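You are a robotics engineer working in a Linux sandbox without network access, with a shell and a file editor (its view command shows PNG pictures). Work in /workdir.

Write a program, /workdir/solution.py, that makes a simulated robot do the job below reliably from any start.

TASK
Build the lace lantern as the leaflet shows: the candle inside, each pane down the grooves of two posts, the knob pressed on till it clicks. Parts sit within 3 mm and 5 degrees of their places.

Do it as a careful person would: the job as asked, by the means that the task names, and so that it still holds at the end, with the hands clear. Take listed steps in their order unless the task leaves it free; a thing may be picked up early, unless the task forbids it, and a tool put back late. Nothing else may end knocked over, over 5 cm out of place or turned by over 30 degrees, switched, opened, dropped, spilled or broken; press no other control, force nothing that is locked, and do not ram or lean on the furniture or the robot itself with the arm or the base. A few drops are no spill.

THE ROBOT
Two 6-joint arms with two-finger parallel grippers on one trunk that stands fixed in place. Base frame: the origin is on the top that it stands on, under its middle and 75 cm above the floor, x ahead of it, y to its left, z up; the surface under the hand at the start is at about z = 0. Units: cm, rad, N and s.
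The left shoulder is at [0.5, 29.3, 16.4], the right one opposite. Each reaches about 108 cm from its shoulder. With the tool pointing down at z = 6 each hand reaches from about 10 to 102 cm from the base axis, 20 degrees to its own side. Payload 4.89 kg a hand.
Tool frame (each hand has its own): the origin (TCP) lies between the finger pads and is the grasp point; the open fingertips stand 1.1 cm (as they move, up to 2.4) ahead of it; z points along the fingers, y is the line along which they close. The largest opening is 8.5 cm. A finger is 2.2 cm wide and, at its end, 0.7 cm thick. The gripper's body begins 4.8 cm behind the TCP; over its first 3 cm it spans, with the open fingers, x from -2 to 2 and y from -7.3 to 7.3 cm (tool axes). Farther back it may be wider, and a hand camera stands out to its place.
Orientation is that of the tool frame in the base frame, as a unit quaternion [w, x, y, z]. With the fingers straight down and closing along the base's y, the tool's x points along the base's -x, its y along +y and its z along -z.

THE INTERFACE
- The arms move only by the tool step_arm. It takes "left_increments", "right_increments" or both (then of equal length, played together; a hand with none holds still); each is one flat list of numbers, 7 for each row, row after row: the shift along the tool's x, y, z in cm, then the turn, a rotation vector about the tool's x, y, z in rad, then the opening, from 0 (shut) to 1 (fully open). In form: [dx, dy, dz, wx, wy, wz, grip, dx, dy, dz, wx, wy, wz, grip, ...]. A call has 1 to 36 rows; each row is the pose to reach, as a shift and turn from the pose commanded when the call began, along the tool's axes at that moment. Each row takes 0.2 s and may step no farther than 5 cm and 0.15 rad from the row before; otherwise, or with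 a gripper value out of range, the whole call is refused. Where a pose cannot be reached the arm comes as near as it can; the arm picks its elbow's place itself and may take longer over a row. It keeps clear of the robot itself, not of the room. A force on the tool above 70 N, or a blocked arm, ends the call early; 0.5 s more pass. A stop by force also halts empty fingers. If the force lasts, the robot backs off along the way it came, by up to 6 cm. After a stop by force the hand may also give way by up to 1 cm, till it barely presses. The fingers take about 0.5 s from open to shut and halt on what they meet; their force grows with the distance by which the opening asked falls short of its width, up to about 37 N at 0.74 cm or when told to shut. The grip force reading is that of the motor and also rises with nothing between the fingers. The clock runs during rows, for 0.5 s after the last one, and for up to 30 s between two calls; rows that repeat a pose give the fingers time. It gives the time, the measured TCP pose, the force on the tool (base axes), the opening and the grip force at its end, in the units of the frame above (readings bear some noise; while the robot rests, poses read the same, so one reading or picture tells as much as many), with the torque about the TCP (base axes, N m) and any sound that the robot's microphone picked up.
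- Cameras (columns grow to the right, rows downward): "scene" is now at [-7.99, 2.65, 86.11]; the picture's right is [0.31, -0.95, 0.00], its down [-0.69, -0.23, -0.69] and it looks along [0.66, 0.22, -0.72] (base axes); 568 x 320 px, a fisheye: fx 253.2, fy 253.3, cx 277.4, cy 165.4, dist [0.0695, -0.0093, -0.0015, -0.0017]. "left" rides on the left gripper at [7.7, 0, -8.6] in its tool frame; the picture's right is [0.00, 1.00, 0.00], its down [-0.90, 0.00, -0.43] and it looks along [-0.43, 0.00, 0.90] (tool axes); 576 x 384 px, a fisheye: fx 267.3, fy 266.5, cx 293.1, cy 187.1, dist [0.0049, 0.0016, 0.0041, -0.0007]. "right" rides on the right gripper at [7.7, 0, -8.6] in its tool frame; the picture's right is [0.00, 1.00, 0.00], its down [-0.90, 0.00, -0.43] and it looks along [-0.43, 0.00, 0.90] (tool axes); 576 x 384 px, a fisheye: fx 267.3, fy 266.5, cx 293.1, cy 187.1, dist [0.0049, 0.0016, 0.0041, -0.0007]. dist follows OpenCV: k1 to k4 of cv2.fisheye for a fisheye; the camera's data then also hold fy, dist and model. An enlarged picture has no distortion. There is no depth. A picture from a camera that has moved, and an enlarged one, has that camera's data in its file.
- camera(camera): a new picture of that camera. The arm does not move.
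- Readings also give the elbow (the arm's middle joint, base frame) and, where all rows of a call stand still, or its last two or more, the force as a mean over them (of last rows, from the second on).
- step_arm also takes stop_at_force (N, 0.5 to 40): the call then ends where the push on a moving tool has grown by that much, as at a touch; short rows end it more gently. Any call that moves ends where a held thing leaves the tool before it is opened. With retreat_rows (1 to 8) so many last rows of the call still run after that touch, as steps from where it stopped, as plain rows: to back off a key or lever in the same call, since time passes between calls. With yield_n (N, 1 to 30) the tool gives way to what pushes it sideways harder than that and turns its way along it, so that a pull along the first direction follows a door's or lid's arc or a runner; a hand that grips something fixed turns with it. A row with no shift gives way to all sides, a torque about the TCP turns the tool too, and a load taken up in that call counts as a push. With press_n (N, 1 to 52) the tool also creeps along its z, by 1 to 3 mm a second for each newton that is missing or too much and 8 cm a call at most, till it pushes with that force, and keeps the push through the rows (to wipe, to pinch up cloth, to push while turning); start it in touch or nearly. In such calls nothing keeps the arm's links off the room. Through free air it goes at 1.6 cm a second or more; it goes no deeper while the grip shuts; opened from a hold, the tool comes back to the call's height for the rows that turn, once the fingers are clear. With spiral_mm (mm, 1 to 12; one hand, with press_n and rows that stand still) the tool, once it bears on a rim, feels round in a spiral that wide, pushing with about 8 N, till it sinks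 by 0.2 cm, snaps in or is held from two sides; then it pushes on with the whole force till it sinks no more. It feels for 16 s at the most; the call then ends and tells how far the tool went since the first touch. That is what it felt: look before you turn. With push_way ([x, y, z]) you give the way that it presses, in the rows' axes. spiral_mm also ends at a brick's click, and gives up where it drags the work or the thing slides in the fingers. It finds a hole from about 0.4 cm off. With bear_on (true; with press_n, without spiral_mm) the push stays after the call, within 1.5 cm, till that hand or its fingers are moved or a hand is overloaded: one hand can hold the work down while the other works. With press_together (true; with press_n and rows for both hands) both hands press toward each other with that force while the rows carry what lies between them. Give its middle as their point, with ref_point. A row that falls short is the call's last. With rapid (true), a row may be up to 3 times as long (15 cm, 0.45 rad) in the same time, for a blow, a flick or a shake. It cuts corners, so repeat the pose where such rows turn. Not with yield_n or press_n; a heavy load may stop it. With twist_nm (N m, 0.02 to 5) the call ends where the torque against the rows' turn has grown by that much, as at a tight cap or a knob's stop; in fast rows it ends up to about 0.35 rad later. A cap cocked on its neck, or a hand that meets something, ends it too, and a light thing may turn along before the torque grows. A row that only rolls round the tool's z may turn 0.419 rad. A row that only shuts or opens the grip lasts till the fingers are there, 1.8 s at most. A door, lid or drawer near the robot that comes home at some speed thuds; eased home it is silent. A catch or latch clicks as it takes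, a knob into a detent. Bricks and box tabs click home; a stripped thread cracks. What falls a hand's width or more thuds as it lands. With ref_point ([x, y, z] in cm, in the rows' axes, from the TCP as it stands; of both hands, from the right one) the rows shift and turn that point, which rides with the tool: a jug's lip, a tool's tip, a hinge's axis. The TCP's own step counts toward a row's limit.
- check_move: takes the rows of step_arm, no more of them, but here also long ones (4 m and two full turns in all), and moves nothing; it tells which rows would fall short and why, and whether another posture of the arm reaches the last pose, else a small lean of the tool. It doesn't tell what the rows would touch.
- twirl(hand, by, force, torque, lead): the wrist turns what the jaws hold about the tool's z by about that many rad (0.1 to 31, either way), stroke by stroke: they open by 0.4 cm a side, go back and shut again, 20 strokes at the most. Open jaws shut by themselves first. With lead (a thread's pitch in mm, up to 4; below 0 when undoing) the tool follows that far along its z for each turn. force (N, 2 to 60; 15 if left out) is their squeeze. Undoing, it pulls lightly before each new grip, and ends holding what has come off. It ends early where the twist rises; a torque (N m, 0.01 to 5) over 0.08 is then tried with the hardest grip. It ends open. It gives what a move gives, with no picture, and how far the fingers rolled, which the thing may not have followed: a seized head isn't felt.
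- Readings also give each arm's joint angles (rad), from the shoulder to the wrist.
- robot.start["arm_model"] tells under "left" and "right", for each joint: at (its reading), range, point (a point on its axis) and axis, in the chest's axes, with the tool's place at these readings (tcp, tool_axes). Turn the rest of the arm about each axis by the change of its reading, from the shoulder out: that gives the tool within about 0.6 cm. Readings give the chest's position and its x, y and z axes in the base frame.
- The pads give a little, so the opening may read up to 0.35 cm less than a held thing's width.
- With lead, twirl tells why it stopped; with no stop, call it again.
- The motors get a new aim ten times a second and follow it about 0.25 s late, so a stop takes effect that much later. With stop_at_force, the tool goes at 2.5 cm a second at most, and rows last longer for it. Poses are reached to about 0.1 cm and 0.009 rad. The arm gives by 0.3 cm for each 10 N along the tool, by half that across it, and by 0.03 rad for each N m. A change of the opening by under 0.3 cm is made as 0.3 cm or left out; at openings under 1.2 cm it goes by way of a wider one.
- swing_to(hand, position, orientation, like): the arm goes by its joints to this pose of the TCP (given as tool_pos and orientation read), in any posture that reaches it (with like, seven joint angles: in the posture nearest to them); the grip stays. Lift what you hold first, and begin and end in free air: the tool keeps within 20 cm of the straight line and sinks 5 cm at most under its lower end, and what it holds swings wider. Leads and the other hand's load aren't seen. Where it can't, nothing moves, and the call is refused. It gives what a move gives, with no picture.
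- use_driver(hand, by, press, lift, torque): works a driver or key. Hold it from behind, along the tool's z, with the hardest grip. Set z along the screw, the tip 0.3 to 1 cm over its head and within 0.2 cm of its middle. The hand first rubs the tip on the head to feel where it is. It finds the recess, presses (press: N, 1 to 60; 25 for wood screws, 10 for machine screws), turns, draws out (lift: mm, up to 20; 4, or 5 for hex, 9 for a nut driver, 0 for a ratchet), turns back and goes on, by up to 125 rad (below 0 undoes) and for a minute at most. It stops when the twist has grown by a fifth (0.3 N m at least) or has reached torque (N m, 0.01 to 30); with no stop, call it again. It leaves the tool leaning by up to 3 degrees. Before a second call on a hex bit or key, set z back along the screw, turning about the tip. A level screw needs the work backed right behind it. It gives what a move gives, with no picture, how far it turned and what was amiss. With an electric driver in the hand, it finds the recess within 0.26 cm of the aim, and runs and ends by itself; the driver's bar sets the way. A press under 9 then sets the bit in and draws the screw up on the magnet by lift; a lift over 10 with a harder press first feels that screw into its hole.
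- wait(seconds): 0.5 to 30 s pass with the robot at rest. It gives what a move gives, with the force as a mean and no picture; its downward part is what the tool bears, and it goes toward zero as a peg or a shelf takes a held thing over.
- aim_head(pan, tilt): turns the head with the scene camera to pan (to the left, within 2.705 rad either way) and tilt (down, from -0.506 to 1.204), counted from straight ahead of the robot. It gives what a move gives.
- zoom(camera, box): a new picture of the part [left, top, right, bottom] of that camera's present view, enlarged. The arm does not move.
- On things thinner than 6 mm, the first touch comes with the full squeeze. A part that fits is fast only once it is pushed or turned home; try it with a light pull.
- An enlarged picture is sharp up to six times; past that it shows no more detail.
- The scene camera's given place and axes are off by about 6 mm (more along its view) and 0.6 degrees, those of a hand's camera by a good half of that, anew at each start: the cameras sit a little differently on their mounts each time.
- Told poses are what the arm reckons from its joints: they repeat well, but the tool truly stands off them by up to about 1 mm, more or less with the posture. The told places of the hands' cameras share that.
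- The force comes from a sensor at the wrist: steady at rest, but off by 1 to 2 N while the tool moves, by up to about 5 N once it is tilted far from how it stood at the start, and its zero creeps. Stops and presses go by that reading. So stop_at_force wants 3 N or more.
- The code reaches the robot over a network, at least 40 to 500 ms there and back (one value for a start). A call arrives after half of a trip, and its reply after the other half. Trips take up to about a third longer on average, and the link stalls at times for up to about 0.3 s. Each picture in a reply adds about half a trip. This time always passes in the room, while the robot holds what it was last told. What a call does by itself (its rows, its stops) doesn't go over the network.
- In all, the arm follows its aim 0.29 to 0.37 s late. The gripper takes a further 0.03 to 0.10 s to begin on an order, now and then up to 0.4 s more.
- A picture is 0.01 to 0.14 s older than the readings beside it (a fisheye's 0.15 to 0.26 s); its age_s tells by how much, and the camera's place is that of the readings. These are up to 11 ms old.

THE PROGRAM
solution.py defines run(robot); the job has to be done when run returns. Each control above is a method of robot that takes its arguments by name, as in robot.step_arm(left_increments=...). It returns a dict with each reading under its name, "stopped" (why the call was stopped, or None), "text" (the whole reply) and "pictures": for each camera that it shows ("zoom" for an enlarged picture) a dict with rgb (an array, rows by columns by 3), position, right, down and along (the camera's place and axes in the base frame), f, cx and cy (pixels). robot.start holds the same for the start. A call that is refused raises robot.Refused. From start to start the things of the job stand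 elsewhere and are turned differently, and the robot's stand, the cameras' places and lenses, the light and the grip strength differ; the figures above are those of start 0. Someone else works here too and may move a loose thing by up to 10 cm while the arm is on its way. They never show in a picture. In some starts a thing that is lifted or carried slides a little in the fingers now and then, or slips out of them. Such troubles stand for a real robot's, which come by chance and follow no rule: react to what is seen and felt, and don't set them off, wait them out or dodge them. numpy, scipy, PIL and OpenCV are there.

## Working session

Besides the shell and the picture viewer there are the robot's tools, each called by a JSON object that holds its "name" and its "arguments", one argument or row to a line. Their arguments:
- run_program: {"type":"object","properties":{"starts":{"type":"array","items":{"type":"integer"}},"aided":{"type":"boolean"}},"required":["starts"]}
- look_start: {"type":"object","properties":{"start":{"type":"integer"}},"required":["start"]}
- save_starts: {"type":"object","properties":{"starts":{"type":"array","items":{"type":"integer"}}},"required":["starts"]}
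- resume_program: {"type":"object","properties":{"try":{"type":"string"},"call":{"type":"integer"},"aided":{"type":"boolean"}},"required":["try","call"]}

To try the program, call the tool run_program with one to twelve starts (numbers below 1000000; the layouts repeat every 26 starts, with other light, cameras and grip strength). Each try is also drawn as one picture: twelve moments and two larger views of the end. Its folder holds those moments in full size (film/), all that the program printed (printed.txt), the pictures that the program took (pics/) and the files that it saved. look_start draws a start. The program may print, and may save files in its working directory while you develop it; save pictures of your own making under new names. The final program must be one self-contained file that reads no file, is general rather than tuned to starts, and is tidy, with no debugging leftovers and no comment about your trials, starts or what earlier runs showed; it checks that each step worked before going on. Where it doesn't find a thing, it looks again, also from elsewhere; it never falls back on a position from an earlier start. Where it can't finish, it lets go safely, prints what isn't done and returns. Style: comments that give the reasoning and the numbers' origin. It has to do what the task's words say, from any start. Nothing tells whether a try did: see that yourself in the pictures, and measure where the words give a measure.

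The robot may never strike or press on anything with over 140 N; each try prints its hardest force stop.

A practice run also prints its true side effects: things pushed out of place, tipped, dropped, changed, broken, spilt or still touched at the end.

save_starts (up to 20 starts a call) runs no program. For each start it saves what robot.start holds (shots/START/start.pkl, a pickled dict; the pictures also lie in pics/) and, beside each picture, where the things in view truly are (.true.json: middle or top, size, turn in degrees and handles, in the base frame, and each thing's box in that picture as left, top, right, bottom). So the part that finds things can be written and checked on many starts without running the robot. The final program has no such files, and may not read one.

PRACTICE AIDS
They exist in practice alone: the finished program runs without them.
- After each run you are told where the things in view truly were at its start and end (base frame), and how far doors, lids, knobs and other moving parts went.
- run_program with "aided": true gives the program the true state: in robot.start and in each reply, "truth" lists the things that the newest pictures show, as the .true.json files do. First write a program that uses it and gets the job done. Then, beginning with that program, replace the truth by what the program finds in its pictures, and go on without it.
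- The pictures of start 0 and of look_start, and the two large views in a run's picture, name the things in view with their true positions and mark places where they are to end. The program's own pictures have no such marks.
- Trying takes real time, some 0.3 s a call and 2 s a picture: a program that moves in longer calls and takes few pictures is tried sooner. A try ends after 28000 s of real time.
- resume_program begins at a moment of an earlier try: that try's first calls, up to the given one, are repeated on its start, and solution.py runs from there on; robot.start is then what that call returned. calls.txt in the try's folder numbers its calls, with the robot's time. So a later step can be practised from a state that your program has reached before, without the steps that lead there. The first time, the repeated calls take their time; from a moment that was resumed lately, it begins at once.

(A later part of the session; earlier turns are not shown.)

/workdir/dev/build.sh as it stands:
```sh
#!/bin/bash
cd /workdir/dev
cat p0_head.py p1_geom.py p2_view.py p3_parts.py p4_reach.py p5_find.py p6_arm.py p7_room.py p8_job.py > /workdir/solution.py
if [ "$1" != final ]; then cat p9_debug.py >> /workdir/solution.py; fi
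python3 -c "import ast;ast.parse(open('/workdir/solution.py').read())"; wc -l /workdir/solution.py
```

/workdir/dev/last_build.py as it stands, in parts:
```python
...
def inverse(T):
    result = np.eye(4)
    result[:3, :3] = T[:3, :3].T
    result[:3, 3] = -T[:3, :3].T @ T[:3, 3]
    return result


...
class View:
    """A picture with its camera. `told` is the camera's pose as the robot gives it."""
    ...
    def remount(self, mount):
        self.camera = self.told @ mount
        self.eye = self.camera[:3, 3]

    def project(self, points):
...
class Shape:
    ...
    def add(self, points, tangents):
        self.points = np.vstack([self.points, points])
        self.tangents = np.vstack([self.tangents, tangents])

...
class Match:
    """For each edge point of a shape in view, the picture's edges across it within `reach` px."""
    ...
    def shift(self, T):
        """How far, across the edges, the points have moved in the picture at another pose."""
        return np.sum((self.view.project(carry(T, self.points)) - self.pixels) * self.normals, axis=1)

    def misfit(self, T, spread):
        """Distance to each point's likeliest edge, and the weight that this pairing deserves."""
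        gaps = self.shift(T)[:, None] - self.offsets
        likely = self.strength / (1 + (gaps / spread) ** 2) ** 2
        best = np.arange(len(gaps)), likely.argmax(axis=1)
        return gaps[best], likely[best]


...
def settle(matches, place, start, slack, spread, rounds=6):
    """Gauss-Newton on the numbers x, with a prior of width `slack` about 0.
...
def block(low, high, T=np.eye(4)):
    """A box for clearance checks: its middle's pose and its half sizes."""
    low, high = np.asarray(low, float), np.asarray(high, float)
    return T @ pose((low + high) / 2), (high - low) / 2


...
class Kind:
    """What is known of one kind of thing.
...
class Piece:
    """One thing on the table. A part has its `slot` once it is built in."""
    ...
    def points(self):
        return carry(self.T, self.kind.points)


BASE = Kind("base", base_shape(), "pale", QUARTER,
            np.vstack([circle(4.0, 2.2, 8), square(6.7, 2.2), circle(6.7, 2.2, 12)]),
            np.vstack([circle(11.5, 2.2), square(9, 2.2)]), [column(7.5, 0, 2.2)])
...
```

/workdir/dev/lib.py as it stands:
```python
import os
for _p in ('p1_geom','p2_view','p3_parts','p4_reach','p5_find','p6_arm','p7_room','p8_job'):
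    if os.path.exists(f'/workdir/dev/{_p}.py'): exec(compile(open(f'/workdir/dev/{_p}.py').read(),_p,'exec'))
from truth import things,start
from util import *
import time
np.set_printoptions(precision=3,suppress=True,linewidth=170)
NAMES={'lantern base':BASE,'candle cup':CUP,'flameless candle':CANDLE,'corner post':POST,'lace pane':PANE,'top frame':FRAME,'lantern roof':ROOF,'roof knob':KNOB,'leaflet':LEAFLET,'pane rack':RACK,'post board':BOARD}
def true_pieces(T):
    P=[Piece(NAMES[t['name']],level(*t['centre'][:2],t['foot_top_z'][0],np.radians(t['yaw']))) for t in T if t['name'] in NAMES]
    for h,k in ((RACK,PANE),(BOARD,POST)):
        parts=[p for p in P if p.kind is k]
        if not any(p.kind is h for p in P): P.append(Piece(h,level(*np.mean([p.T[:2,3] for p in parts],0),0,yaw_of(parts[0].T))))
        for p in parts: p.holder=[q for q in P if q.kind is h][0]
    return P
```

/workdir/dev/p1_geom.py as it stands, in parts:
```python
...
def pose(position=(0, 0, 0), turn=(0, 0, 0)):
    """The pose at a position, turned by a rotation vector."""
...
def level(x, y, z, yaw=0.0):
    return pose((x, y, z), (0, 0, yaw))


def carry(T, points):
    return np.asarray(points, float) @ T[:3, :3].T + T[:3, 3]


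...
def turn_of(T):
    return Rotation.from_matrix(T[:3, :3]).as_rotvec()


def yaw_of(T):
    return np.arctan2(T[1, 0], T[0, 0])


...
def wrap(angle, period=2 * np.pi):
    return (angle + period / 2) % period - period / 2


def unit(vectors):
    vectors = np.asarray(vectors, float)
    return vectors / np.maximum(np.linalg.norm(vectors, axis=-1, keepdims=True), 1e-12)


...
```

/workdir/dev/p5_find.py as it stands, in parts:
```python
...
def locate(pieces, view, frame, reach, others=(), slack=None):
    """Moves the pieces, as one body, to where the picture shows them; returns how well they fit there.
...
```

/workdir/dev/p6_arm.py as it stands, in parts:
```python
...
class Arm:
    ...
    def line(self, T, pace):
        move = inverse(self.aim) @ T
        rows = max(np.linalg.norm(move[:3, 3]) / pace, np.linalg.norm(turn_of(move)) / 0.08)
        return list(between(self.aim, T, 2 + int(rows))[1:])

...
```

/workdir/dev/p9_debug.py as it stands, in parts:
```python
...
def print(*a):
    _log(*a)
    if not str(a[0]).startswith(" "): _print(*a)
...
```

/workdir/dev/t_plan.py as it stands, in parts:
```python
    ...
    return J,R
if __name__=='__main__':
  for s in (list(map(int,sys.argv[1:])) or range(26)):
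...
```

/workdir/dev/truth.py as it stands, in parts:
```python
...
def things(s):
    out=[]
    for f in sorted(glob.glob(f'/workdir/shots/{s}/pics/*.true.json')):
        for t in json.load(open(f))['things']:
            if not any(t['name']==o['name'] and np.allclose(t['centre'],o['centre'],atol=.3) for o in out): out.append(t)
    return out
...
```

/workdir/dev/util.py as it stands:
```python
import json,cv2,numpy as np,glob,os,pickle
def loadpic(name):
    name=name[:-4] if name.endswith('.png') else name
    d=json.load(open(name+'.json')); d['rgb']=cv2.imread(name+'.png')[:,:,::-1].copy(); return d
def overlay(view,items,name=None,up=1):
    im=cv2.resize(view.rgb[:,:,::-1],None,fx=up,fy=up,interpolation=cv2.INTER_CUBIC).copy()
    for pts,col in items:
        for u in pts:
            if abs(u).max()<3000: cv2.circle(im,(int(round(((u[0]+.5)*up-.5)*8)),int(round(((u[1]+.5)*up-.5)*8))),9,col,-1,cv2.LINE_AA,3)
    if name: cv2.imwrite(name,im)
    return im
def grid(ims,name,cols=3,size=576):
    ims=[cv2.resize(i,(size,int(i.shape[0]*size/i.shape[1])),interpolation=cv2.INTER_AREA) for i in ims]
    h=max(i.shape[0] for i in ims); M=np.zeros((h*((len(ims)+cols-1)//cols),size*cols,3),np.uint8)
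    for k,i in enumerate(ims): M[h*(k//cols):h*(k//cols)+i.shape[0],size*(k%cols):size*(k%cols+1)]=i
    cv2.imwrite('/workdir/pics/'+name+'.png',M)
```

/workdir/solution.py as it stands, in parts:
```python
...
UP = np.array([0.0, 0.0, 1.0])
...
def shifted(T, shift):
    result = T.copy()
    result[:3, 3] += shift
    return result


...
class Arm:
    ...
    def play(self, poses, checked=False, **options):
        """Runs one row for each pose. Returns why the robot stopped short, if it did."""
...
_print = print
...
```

```bash
cd /workdir/dev; grep mount ../runs/020_*/log.txt | cut -c1-150; python3 - <<'EOF'
import pickle,cv2,numpy as np
o=pickle.load(open('/workdir/runs/020_start13/fing.pkl','rb'))
print([(x['arm'],x['tag'],x.get('width'),x['pic']['rgb'].shape if 'pic' in x else 0) for x in o if x['tag']!='base'])
a=[x for x in o if x['tag']=='l'][0]['pic']['rgb']; b=[x for x in o if x['tag']=='w'][2]['pic']['rgb']; c=[x for x in o if x['tag']=='both'][0]['pic']['rgb']
g=lambda i:(255*(i/255.)**0.6).astype(np.uint8)[:,:,::-1]
r=np.vstack([g(c),g(b)]); s=r.shape[0]
cv2.imwrite('/workdir/pics/m1.png',np.hstack([cv2.resize(g(a),(s,s)),r]))
EOF
```

```text
../runs/020_start10/log.txt:  22.5 c24 mount [-0.02  0.39 -0.23] [-3.07  8.85  2.53] [30.60 -4.24 0.00 yaw 11.2 tilt 0.0]
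../runs/020_start13/log.txt:  38.5 c35 mount [0.41 0.47 0.22] [ 0.24 -1.8  -1.26] [30.48 2.72 -0.00 yaw 11.3 tilt 0.0]
../runs/020_start13/log.txt:  71.4 c58 mount [ 0.2   0.35 -0.07] [ 5.5  -4.63 -3.86] [30.45 2.71 0.00 yaw 10.9 tilt 0.0]
../runs/020_start16/log.txt:  45.4 c54 mount [-0.27  0.12 -0.02] [3.21 5.54 4.5 ] [30.43 -4.43 0.00 yaw 11.1 tilt 0.0]
../runs/020_start16/log.txt:  73.8 c77 mount [ 0.16 -0.08  0.13] [ 4.43  0.22 -0.78] [30.47 -4.24 0.00 yaw 11.0 tilt 0.0]
../runs/020_start9/log.txt:  34.1 c33 mount [0.4  0.13 0.34] [ 1.03 -5.34 -2.25] [30.45 -11.17 0.00 yaw 11.0 tilt 0.0]
../runs/020_start9/log.txt:  63.0 c56 mount [ 0.17 -0.23  0.69] [-2.83 -2.29 -1.54] [30.59 -11.23 0.00 yaw 10.4 tilt 0.0]
[('left', 'both', 8.51, (576, 576, 3)), ('left', 'l', 8.51, (576, 576, 3)), ('left', 'r', 8.51, (576, 576, 3)), ('right', 'both', 8.51, (576, 576, 3)), ('right', 'l', 8.51, (576, 576, 3)), ('right', 'r', 8.51, (576, 576, 3)), ('left', 'mount', None, 0), ('left', 'w', 8.51, (576, 576, 3)), ('left', 'w', 6.05, (576, 576, 3)), ('left', 'w', 3.64, (576, 576, 3)), ('left', 'w', 2.24, (576, 576, 3)), ('right', 'mount', None, 0), ('right', 'w', 8.51, (576, 576, 3)), ('right', 'w', 5.99, (576, 576, 3)), ('right', 'w', 3.61, (576, 576, 3)), ('right', 'w', 2.21, (576, 576, 3))]
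```

View /workdir/pics/m1.png

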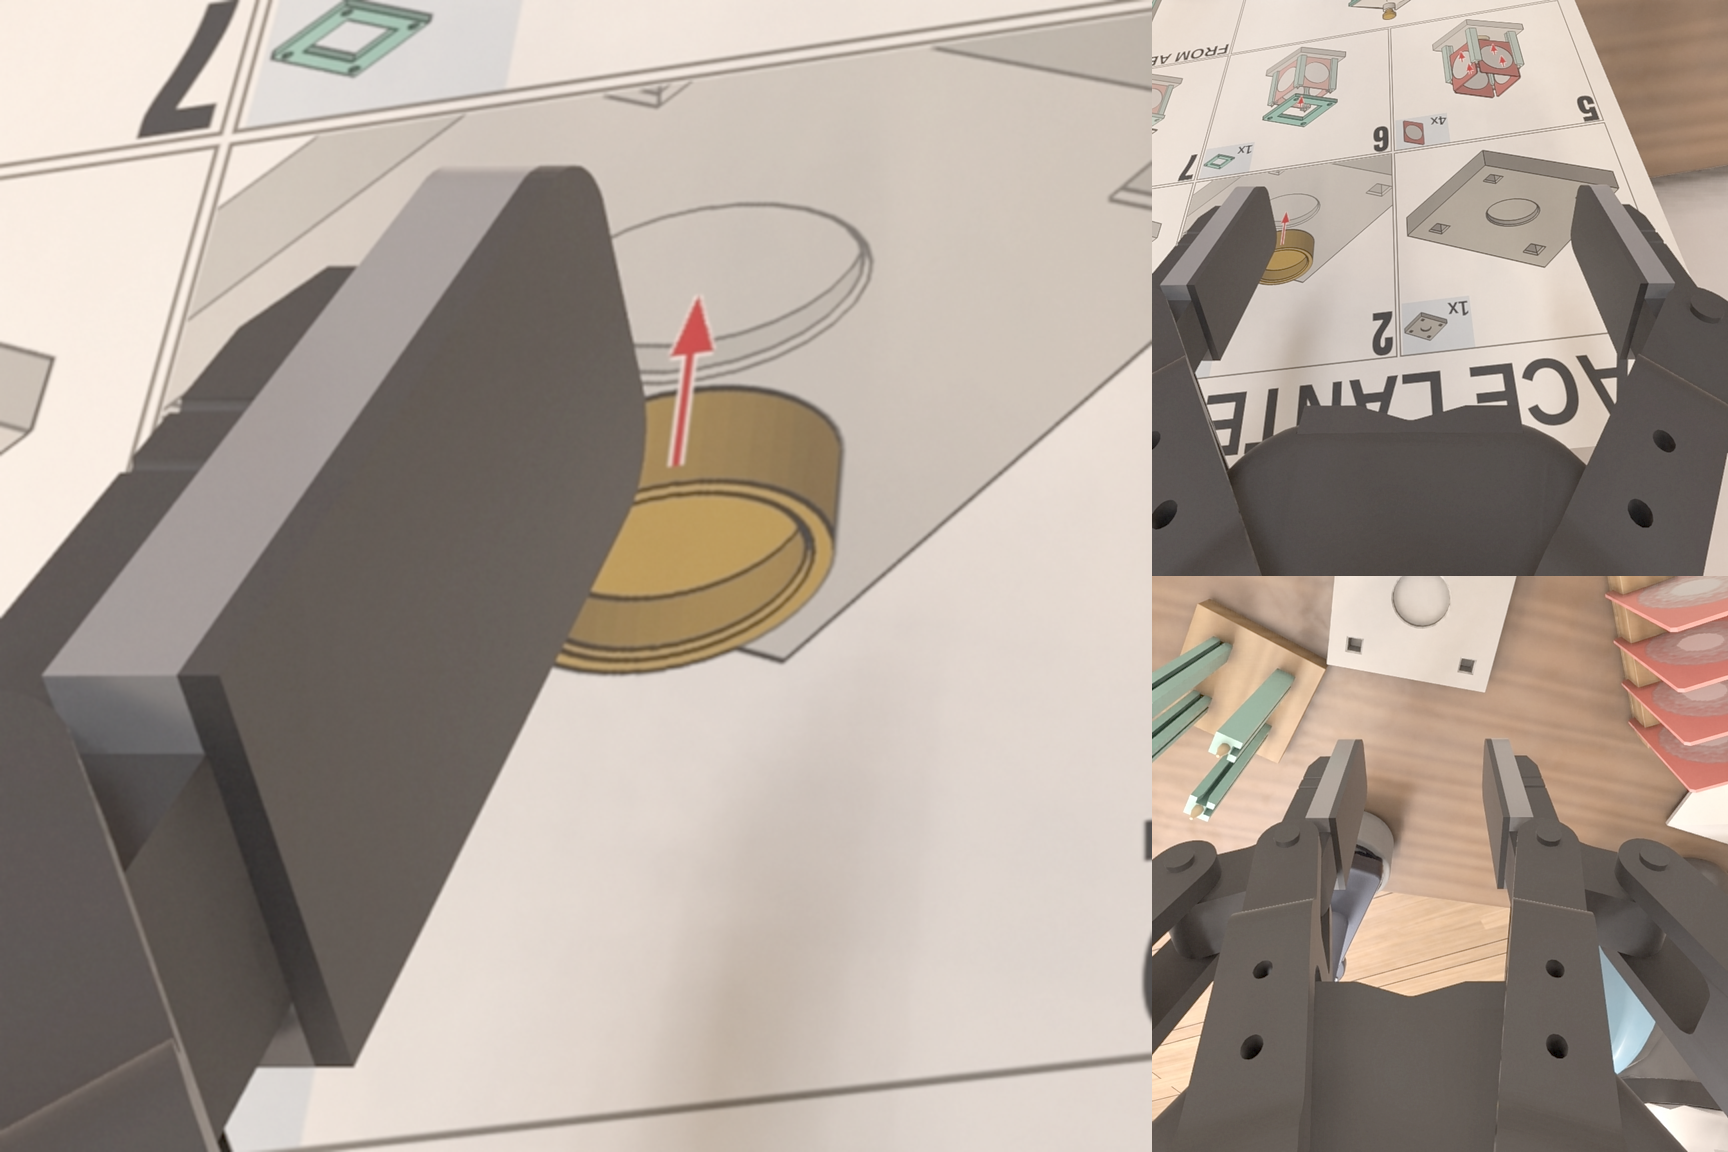

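```bash
cd /workdir/dev; cat > t_f1.py <<'EOF'
from lib import *
import pickle
from scipy.optimize import least_squares
def pads(g):
    h,t1,t2,tip,L,tilt,xw=g
    s=Shape()
    for sd in (-1,1):
        P=lambda x,y,z:(x,sd*(h+y+tilt*(z-tip+L/2)),z)
        s.line(P(xw,t1,tip-0.5),P(xw,t1,tip-L),0.15)
        s.line(P(xw,t2,tip-0.5),P(xw,t2,tip-L),0.15)
        s.line(P(-xw,0,tip-0.5),P(-xw,0,tip-L),0.15)
        s.line(P(-0.7,0,tip),P(0.7,0,tip),0.1)
        s.line(P(xw,t1,tip-L),P(xw,t2,tip-L),0.07)
        s.line(P(-xw,0,tip-L),P(-xw,0.25,tip-L),0.07)
    return s
g0=np.array([4.26,0.19,0.75,1.1,3.75,0,1.1])
base0=pads(g0)
def pts(g):
    # same sampling as base0
    h,t1,t2,tip,L,tilt,xw=g; out=[]
    for sd in (-1,1):
        P=lambda x,y,z:np.array((x,sd*(h+y+tilt*(z-tip+L/2)),z))
        for a,b,n in ((P(xw,t1,tip-0.5),P(xw,t1,tip-L),20),(P(xw,t2,tip-0.5),P(xw,t2,tip-L),20),(P(-xw,0,tip-0.5),P(-xw,0,tip-L),20),(P(-0.7,0,tip),P(0.7,0,tip),14),(P(xw,t1,tip-L),P(xw,t2,tip-L),8),(P(-xw,0,tip-L),P(-xw,0.25,tip-L),4)):
            sh=(np.arange(n)+1)/(n+1); out.append(np.c_[a+sh[:,None]*(b-a),np.tile(unit(b-a),(n,1))])
    return np.vstack(out)
def shp(g):
    s=Shape(); p=pts(g); s.add(p[:,:3],p[:,3:]); return s
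cams=[]
for st in (9,10,13,16):
    o=pickle.load(open(f'/workdir/runs/020_start{st}/fing.pkl','rb'))
    for arm in ('left','right'):
        r=[x for x in o if x['arm']==arm]
        cams.append(dict(st=st,arm=arm,both=[x for x in r if x['tag']=='both'][0],lr=[x for x in r if x['tag'] in 'lr'],base=[x for x in r if x['tag']=='base'],w=[x for x in r if x['tag']=='w'],mount=([x['mount'] for x in r if x['tag']=='mount'] or [None])[0]))
def solve(recs,g,x=None):
    views=[View(r['pic']) for r in recs]
    def place(x):
        for v in views: v.remount(pose(x[:3],x[3:]))
        return [r['T'] for r in recs]
    if x is None:
        p=Piece(Kind('f',shp(g),'pale',0,[],[],[block((-1,-5,-2.6),(1,5,1.1))]),recs[0]['T'])
        f=locate([p],views[0],p.T,(0.7,0.7,0.7,0,0,0),(),(0,0,0,0.01,0.01,0.01))
        M=inverse(views[0].told)@recs[0]['T']@inverse(p.T)@views[0].told
        x=np.r_[M[:3,3],turn_of(M)]
    for spread in (4,2,1):
        place(x); ms=[Match(v,shp(g),r['T'],2*spread+2) for v,r in zip(views,recs)]
        x,doubt=settle(ms,place,x,[0.5]*3+[0.01]*3,spread)
    return x,doubt,ms
if __name__=='__main__':
    g=g0.copy()
    for it in range(4):
        data=[]
        for c in cams:
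            c['x'],d,ms=solve([c['both']],g,c.get('x'))
            c['x'],d,ms=solve(c['lr'],g,c['x'])
            P=pts(g)[:,:3]
            for m,r in zip(ms,c['lr']):
                gap,w=m.misfit(r['T'],3.0)
                idx=np.argmin(np.linalg.norm(m.points[:,None]-P,axis=2),1)
                data.append((cams.index(c) if 0 else [id(k) for k in cams].index(id(c)),m,r,idx,m.shift(r['T'])-gap,w))
        def res(z):
            gg=z[:7]; P=pts(gg)[:,:3]; out=[(gg[0]-4.26)*1000*np.ones(1)]
            for ci,m,r,idx,target,w in data:
                x=z[7+6*ci:13+6*ci]; m.view.remount(pose(x[:3],x[3:]))
                out.append((np.sum((m.view.project(carry(r['T'],P[idx]))-m.pixels)*m.normals,1)-target)*np.sqrt(w))
            out.append((z[7:].reshape(-1,6)/([0.3]*3+[0.006]*3)).ravel())
            return np.concatenate(out)
        s=least_squares(res,np.r_[g,np.concatenate([c['x'] for c in cams])],loss='soft_l1',x_scale='jac')
        g=s.x[:7]; print(g,'rms',np.sqrt(np.mean(s.fun**2)))
        for i,c in enumerate(cams): c['x']=s.x[7+6*i:13+6*i]
    for c in cams:
        xb,db,_=solve([c['both']],g,c['x'])
        m=c['mount']
        print(c['st'],c['arm'],c['x'][:3],1000*c['x'][3:],'| both',xb[:3],1000*xb[3:],'| 4st',*((m[:3,3],1000*turn_of(m)) if m is not None else ()))
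    print(d,db)
    pickle.dump((g,[c['x'] for c in cams]),open('fing_fit.pkl','wb'))
EOF
python3 t_f1.py
```

```text
[4.26  0.161 0.719 0.944 3.748 0.    1.097] rms 0.37124855817293895
[4.26  0.161 0.717 0.943 3.746 0.    1.096] rms 0.25801018600098397
[4.26  0.162 0.707 0.946 3.747 0.    1.096] rms 0.31445121364359463
[4.26  0.16  0.669 0.94  3.746 0.    1.097] rms 0.38579247175034886
9 left [0.261 0.26  0.3  ] [ 1.099 -2.286 -2.044] | both [0.262 0.244 0.289] [-0.687 -1.485 -2.162] | 4st [0.399 0.132 0.345] [ 1.028 -5.34  -2.249]
9 right [ 0.113 -0.222  0.565] [ -3.691   0.834 -10.871] | both [ 0.117 -0.209  0.559] [ -2.651   0.904 -10.869] | 4st [ 0.17  -0.23   0.692] [-2.831 -2.289 -1.543]
10 left [ 0.082  0.245 -0.353] [-6.789  6.024  4.678] | both [ 0.082  0.251 -0.366] [-7.11   6.635  4.702] | 4st [-0.023  0.395 -0.23 ] [-3.075  8.85   2.533]
10 right [-0.234 -0.212  0.07 ] [-0.81   0.347  0.301] | both [-0.231 -0.203  0.064] [ 0.115  0.48  -0.55 ] | 4st
13 left [0.494 0.441 0.112] [-2.407 -0.435  5.385] | both [0.494 0.437 0.094] [-2.248  0.576  4.407] | 4st [0.407 0.468 0.22 ] [ 0.242 -1.795 -1.265]
13 right [-0.006  0.345 -0.106] [ 1.466  2.99  -0.284] | both [-0.     0.338 -0.102] [ 0.163  3.107 -0.104] | 4st [ 0.197  0.351 -0.075] [ 5.496 -4.634 -3.855]
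16 left [-0.052  0.173 -0.042] [3.92  3.067 6.201] | both [-0.052  0.162 -0.044] [2.418 3.752 6.081] | 4st [-0.268  0.125 -0.017] [3.211 5.538 4.505]
16 right [0.219 0.031 0.045] [ 4.975 -2.245 -0.457] | both [0.205 0.024 0.055] [ 4.076 -1.144 -1.925] | 4st [ 0.161 -0.08   0.135] [ 4.434  0.225 -0.781]
[0.019 0.015 0.005 0.002 0.001 0.001] [0.044 0.028 0.011 0.003 0.003 0.002]
```

```bash
cd /workdir/dev; cat > t_f2.py <<'EOF'
from t_f1 import *
g,xs=pickle.load(open('fing_fit.pkl','rb'))
for c,x in zip(cams,xs):
    if c['mount'] is None: continue
    t=[t for t in things(c['st']) if t['name']=='lantern base'][0]
    T0=level(*t['centre'][:2],0,np.radians(t['yaw']))
    print(c['st'],c['arm'],t['centre'],t['yaw'])
    for name,M in (('fing',pose(x[:3],x[3:])),('4st ',c['mount'])):
        row=[]
        for r in c['base'][-4:]:
            v=View(r['pic'],M); p=Piece(BASE,T0)
            f=locate([p],v,pose(T0[:3,3]),(0.5,0.5,0,0,0,0.02),(),(0,0,0.5,0,0,0))
            row.append(np.r_[p.T[:3,3]-T0[:3,3],np.degrees(wrap(yaw_of(p.T)-yaw_of(T0)))].round(2))
        print('  ',name,*row)
EOF
python3 t_f2.py
```

```text
9 left [30.5, -11.3, 1.1] -79.0
   fing [-0.16  0.14  0.1   0.15] [-0.04  0.02  0.07  0.06] [0.06 0.2  0.12 0.05] [0.01 0.21 0.1  0.09]
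   4st  [-0.05  0.12  0.    0.1 ] [-0.06  0.13 -0.02  0.01] [-0.03  0.13  0.03  0.  ] [-0.05  0.13  0.01  0.04]
9 right [30.5, -11.3, 1.1] -79.0
   fing [ 0.13  0.07  0.16 -0.04] [0.06 0.05 0.14 0.01] [0.09 0.09 0.12 0.01] [ 0.06  0.08  0.09 -0.03]
   4st  [ 0.11  0.08  0.03 -0.6 ] [ 0.08  0.07  0.01 -0.55] [ 0.1   0.06 -0.   -0.56] [ 0.09  0.06 -0.04 -0.59]
10 left [30.5, -4.2, 1.1] -79.0
   fing [ 0.01 -0.11  0.07 -0.04] [0.06 0.02 0.09 0.02] [ 0.21 -0.04  0.09  0.01] [ 0.15 -0.04  0.08  0.01]
   4st  [ 0.09 -0.04 -0.01  0.14] [ 0.1  -0.08 -0.    0.2 ] [ 0.11 -0.04  0.01  0.18] [ 0.09 -0.04 -0.01  0.18]
13 left [30.5, 2.8, 1.1] -79.0
   fing [-0.17 -0.03  0.12 -0.06] [0.09 0.03 0.09 0.04] [ 0.05 -0.2   0.12 -0.02] [ 0.03 -0.27  0.11 -0.05]
   4st  [-0.04 -0.08  0.    0.27] [-0.01 -0.09 -0.02  0.36] [-0.02 -0.07  0.02  0.31] [-0.02 -0.08 -0.    0.28]
13 right [30.5, 2.8, 1.1] -79.0
   fing [-0.01 -0.16  0.08 -0.16] [-0.01 -0.02  0.05 -0.15] [-0.12 -0.06  0.07 -0.22] [-0.22 -0.15  0.07 -0.18]
   4st  [-0.05 -0.09  0.01 -0.13] [-0.06 -0.09 -0.02 -0.12] [-0.05 -0.08  0.01 -0.18] [-0.05 -0.09  0.01 -0.15]
16 left [30.5, -4.2, 1.1] -79.0
   fing [-0.22 -0.14  0.05  0.08] [ 0.05 -0.15  0.04 -0.03] [-0.01 -0.38  0.02 -0.03] [-0.02 -0.36  0.02 -0.03]
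   4st  [-0.08 -0.21  0.01  0.22] [-0.07 -0.25  0.01  0.11] [-0.06 -0.22 -0.01  0.11] [-0.07 -0.23 -0.01  0.12]
16 right [30.5, -4.2, 1.1] -79.0
   fing [-0.07 -0.03  0.16 -0.07] [ 0.01 -0.01  0.11 -0.06] [-0.02 -0.09  0.13 -0.05] [-0.04 -0.1   0.06 -0.06]
   4st  [-0.03 -0.05  0.04 -0.  ] [-0.03 -0.04 -0.01  0.  ] [-0.04 -0.04  0.01  0.02] [-0.03 -0.05 -0.07  0.01]
```

```bash
cd /workdir/dev; cat > x_jam.py <<'EOF'

def run(robot):
    arm = Arm(robot, "left"); arm.opening = 0
    T0 = arm.T
    for k in range(1, 12):
        arm.play([shifted(T0, -0.15 * k * UP)] * 3)
        _print(k, (arm.T - T0)[:3, 3], arm.force, arm.reply["left_moment"], arm.reply.get("heard"))
        if np.linalg.norm(arm.force) > 18: break
    for c in ("scene",):
        robot.zoom(camera=c, box=[260, 110, 356, 206])
    arm.play([arm.aim] * 8, yield_n=1.5)
    _print("y", (arm.T - T0)[:3, 3], 1000 * turn_of(inverse(T0) @ arm.T), arm.force, arm.reply["text"][-300:])
EOF
./build.sh; cat x_jam.py >> ../solution.py
python3 - <<'EOF'
from truth import *
import numpy as np
own={'lantern base','candle cup','flameless candle','corner post','lace pane','top frame','lantern roof','roof knob','pane rack','post board'}
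import collections
r=collections.defaultdict(list)
for s in range(26):
    for t in things(s):
        if t['name'] not in own and (t['name']!='leaflet' or t['centre'][1]>35): r[t['name']].append([*t['centre'][:2],t['foot_top_z'][1],t['yaw']])
for k,v in r.items():
    v=np.array(v); print(k,len(v),v.min(0),v.max(0))
print(t)
EOF
```

```text
1804 /workdir/solution.py
{'name': 'leaflet', 'centre': [54.1, 0.5, 13.3], 'size': [42.0, 19.3, 26.5], 'yaw': -80.0, 'tilt': 0, 'foot_top_z': [0.0, 26.5], 'box': [7, 46, 472, 314]}
```

{"name": "resume_program", "arguments": {
  "try": "018_start9",
  "call": 271
}}

```text
start 9: the program ran to its end; ended at 389 s after 6 calls; force stops 0; side effects: ln pane is still touched; picture: runs/021_start9/film.png
truly, at the start (base frame, cm): lantern base middle [30.5, -11.3, 1.1], turned -79.0 degrees; candle cup middle [25.9, 33.9, 0.9], turned -158.0 degrees; flameless candle middle [7.9, 27.5, 3.2], turned -157.0 degrees; corner post middle [15.1, 9.2, 8.0], turned -81.0 degrees; lace pane middle [24.0, -37.5, 6.6], turned -57.0 degrees; corner post middle [21.0, 10.1, 8.0], turned 9.0 degrees; lace pane middle [27.8, -35.1, 6.6], turned -57.0 degrees; corner post middle [16.0, 3.3, 8.0], turned -81.0 degrees; lace pane middle [31.5, -32.6, 6.6], turned -57.0 degrees; corner post middle [21.9, 4.2, 8.0], turned -171.0 degrees; lace pane middle [35.3, -30.2, 6.6], turned -57.0 degrees; top frame middle [39.4, 21.7, 0.6], turned 31.0 degrees; lantern roof middle [43.6, -42.5, 3.5], turned 70.0 degrees; roof knob middle [19.7, -48.0, 1.6], turned -13.0 degrees; leaflet middle [53.5, -8.8, 13.3], turned -88.0 degrees; pane rack middle [29.6, -33.9, 1.5], turned -57.0 degrees
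truly, at the end (base frame, cm): lantern base middle [30.5, -11.3, 1.1], turned -79.0 degrees; candle cup middle [30.6, -11.2, 2.5], turned 179.0 degrees; flameless candle middle [30.6, -11.1, 5.6], turned 154.0 degrees; corner post middle [36.7, -15.6, 8.0], turned 101.0 degrees; lace pane middle [25.4, -12.5, 8.1], turned -79.0 degrees; corner post middle [26.5, -17.7, 8.0], turned 11.0 degrees; lace pane middle [31.6, -16.7, 8.2], turned 12.0 degrees; corner post middle [24.4, -7.2, 8.0], turned -79.0 degrees; lace pane middle [35.6, -10.3, 8.2], turned -79.0 degrees; corner post middle [34.6, -5.2, 8.0], turned -169.0 degrees; lace pane middle [29.6, -6.1, 8.2], turned 11.0 degrees; top frame middle [39.4, 21.7, 0.6], turned 31.0 degrees; lantern roof middle [43.6, -42.5, 3.5], turned 70.0 degrees; roof knob middle [19.7, -48.0, 1.6], turned -13.0 degrees; post board middle [18.5, 6.7, 1.1], turned -81.0 degrees; pane rack middle [29.7, -33.8, 1.5], turned -57.0 degrees
1 [0.   0.01 0.  ] [-0.9  3.2  3.7] [0.18, -0.04, 0.02] None
2 [0. 0. 0.] [-1.3  4.2  8. ] [0.25, -0.02, 0.02] None
3 [ 0.03  0.02 -0.01] [-1.7  3.6 16.2] [0.2, 0.01, 0.03] None
4 [ 0.05 -0.01 -0.02] [-2.5  7.3 29. ] [-0.03, 0.02, 0.0] None
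y [ 0.05 -0.02 -0.02] [-3.37 -7.58  1.69] [-2.6  7.  28.7]  angles: [1.395, -0.749, 0.0, 1.948, 1.199, 1.569, 0.202]
right_elbow: [0.2, -70.4, 47.49]
left joints allow a turn about the tool's z of: [2.618, -3.316]
chest position: [-0.01, 0.0, 16.41]
chest axes: [[1.0, 0.0, 0.0002], [0.0, 1.0, -0.0001], [-0.0002, 0.0001, 1.0]]
head pan, tilt: [-0.002, 1.098]
```

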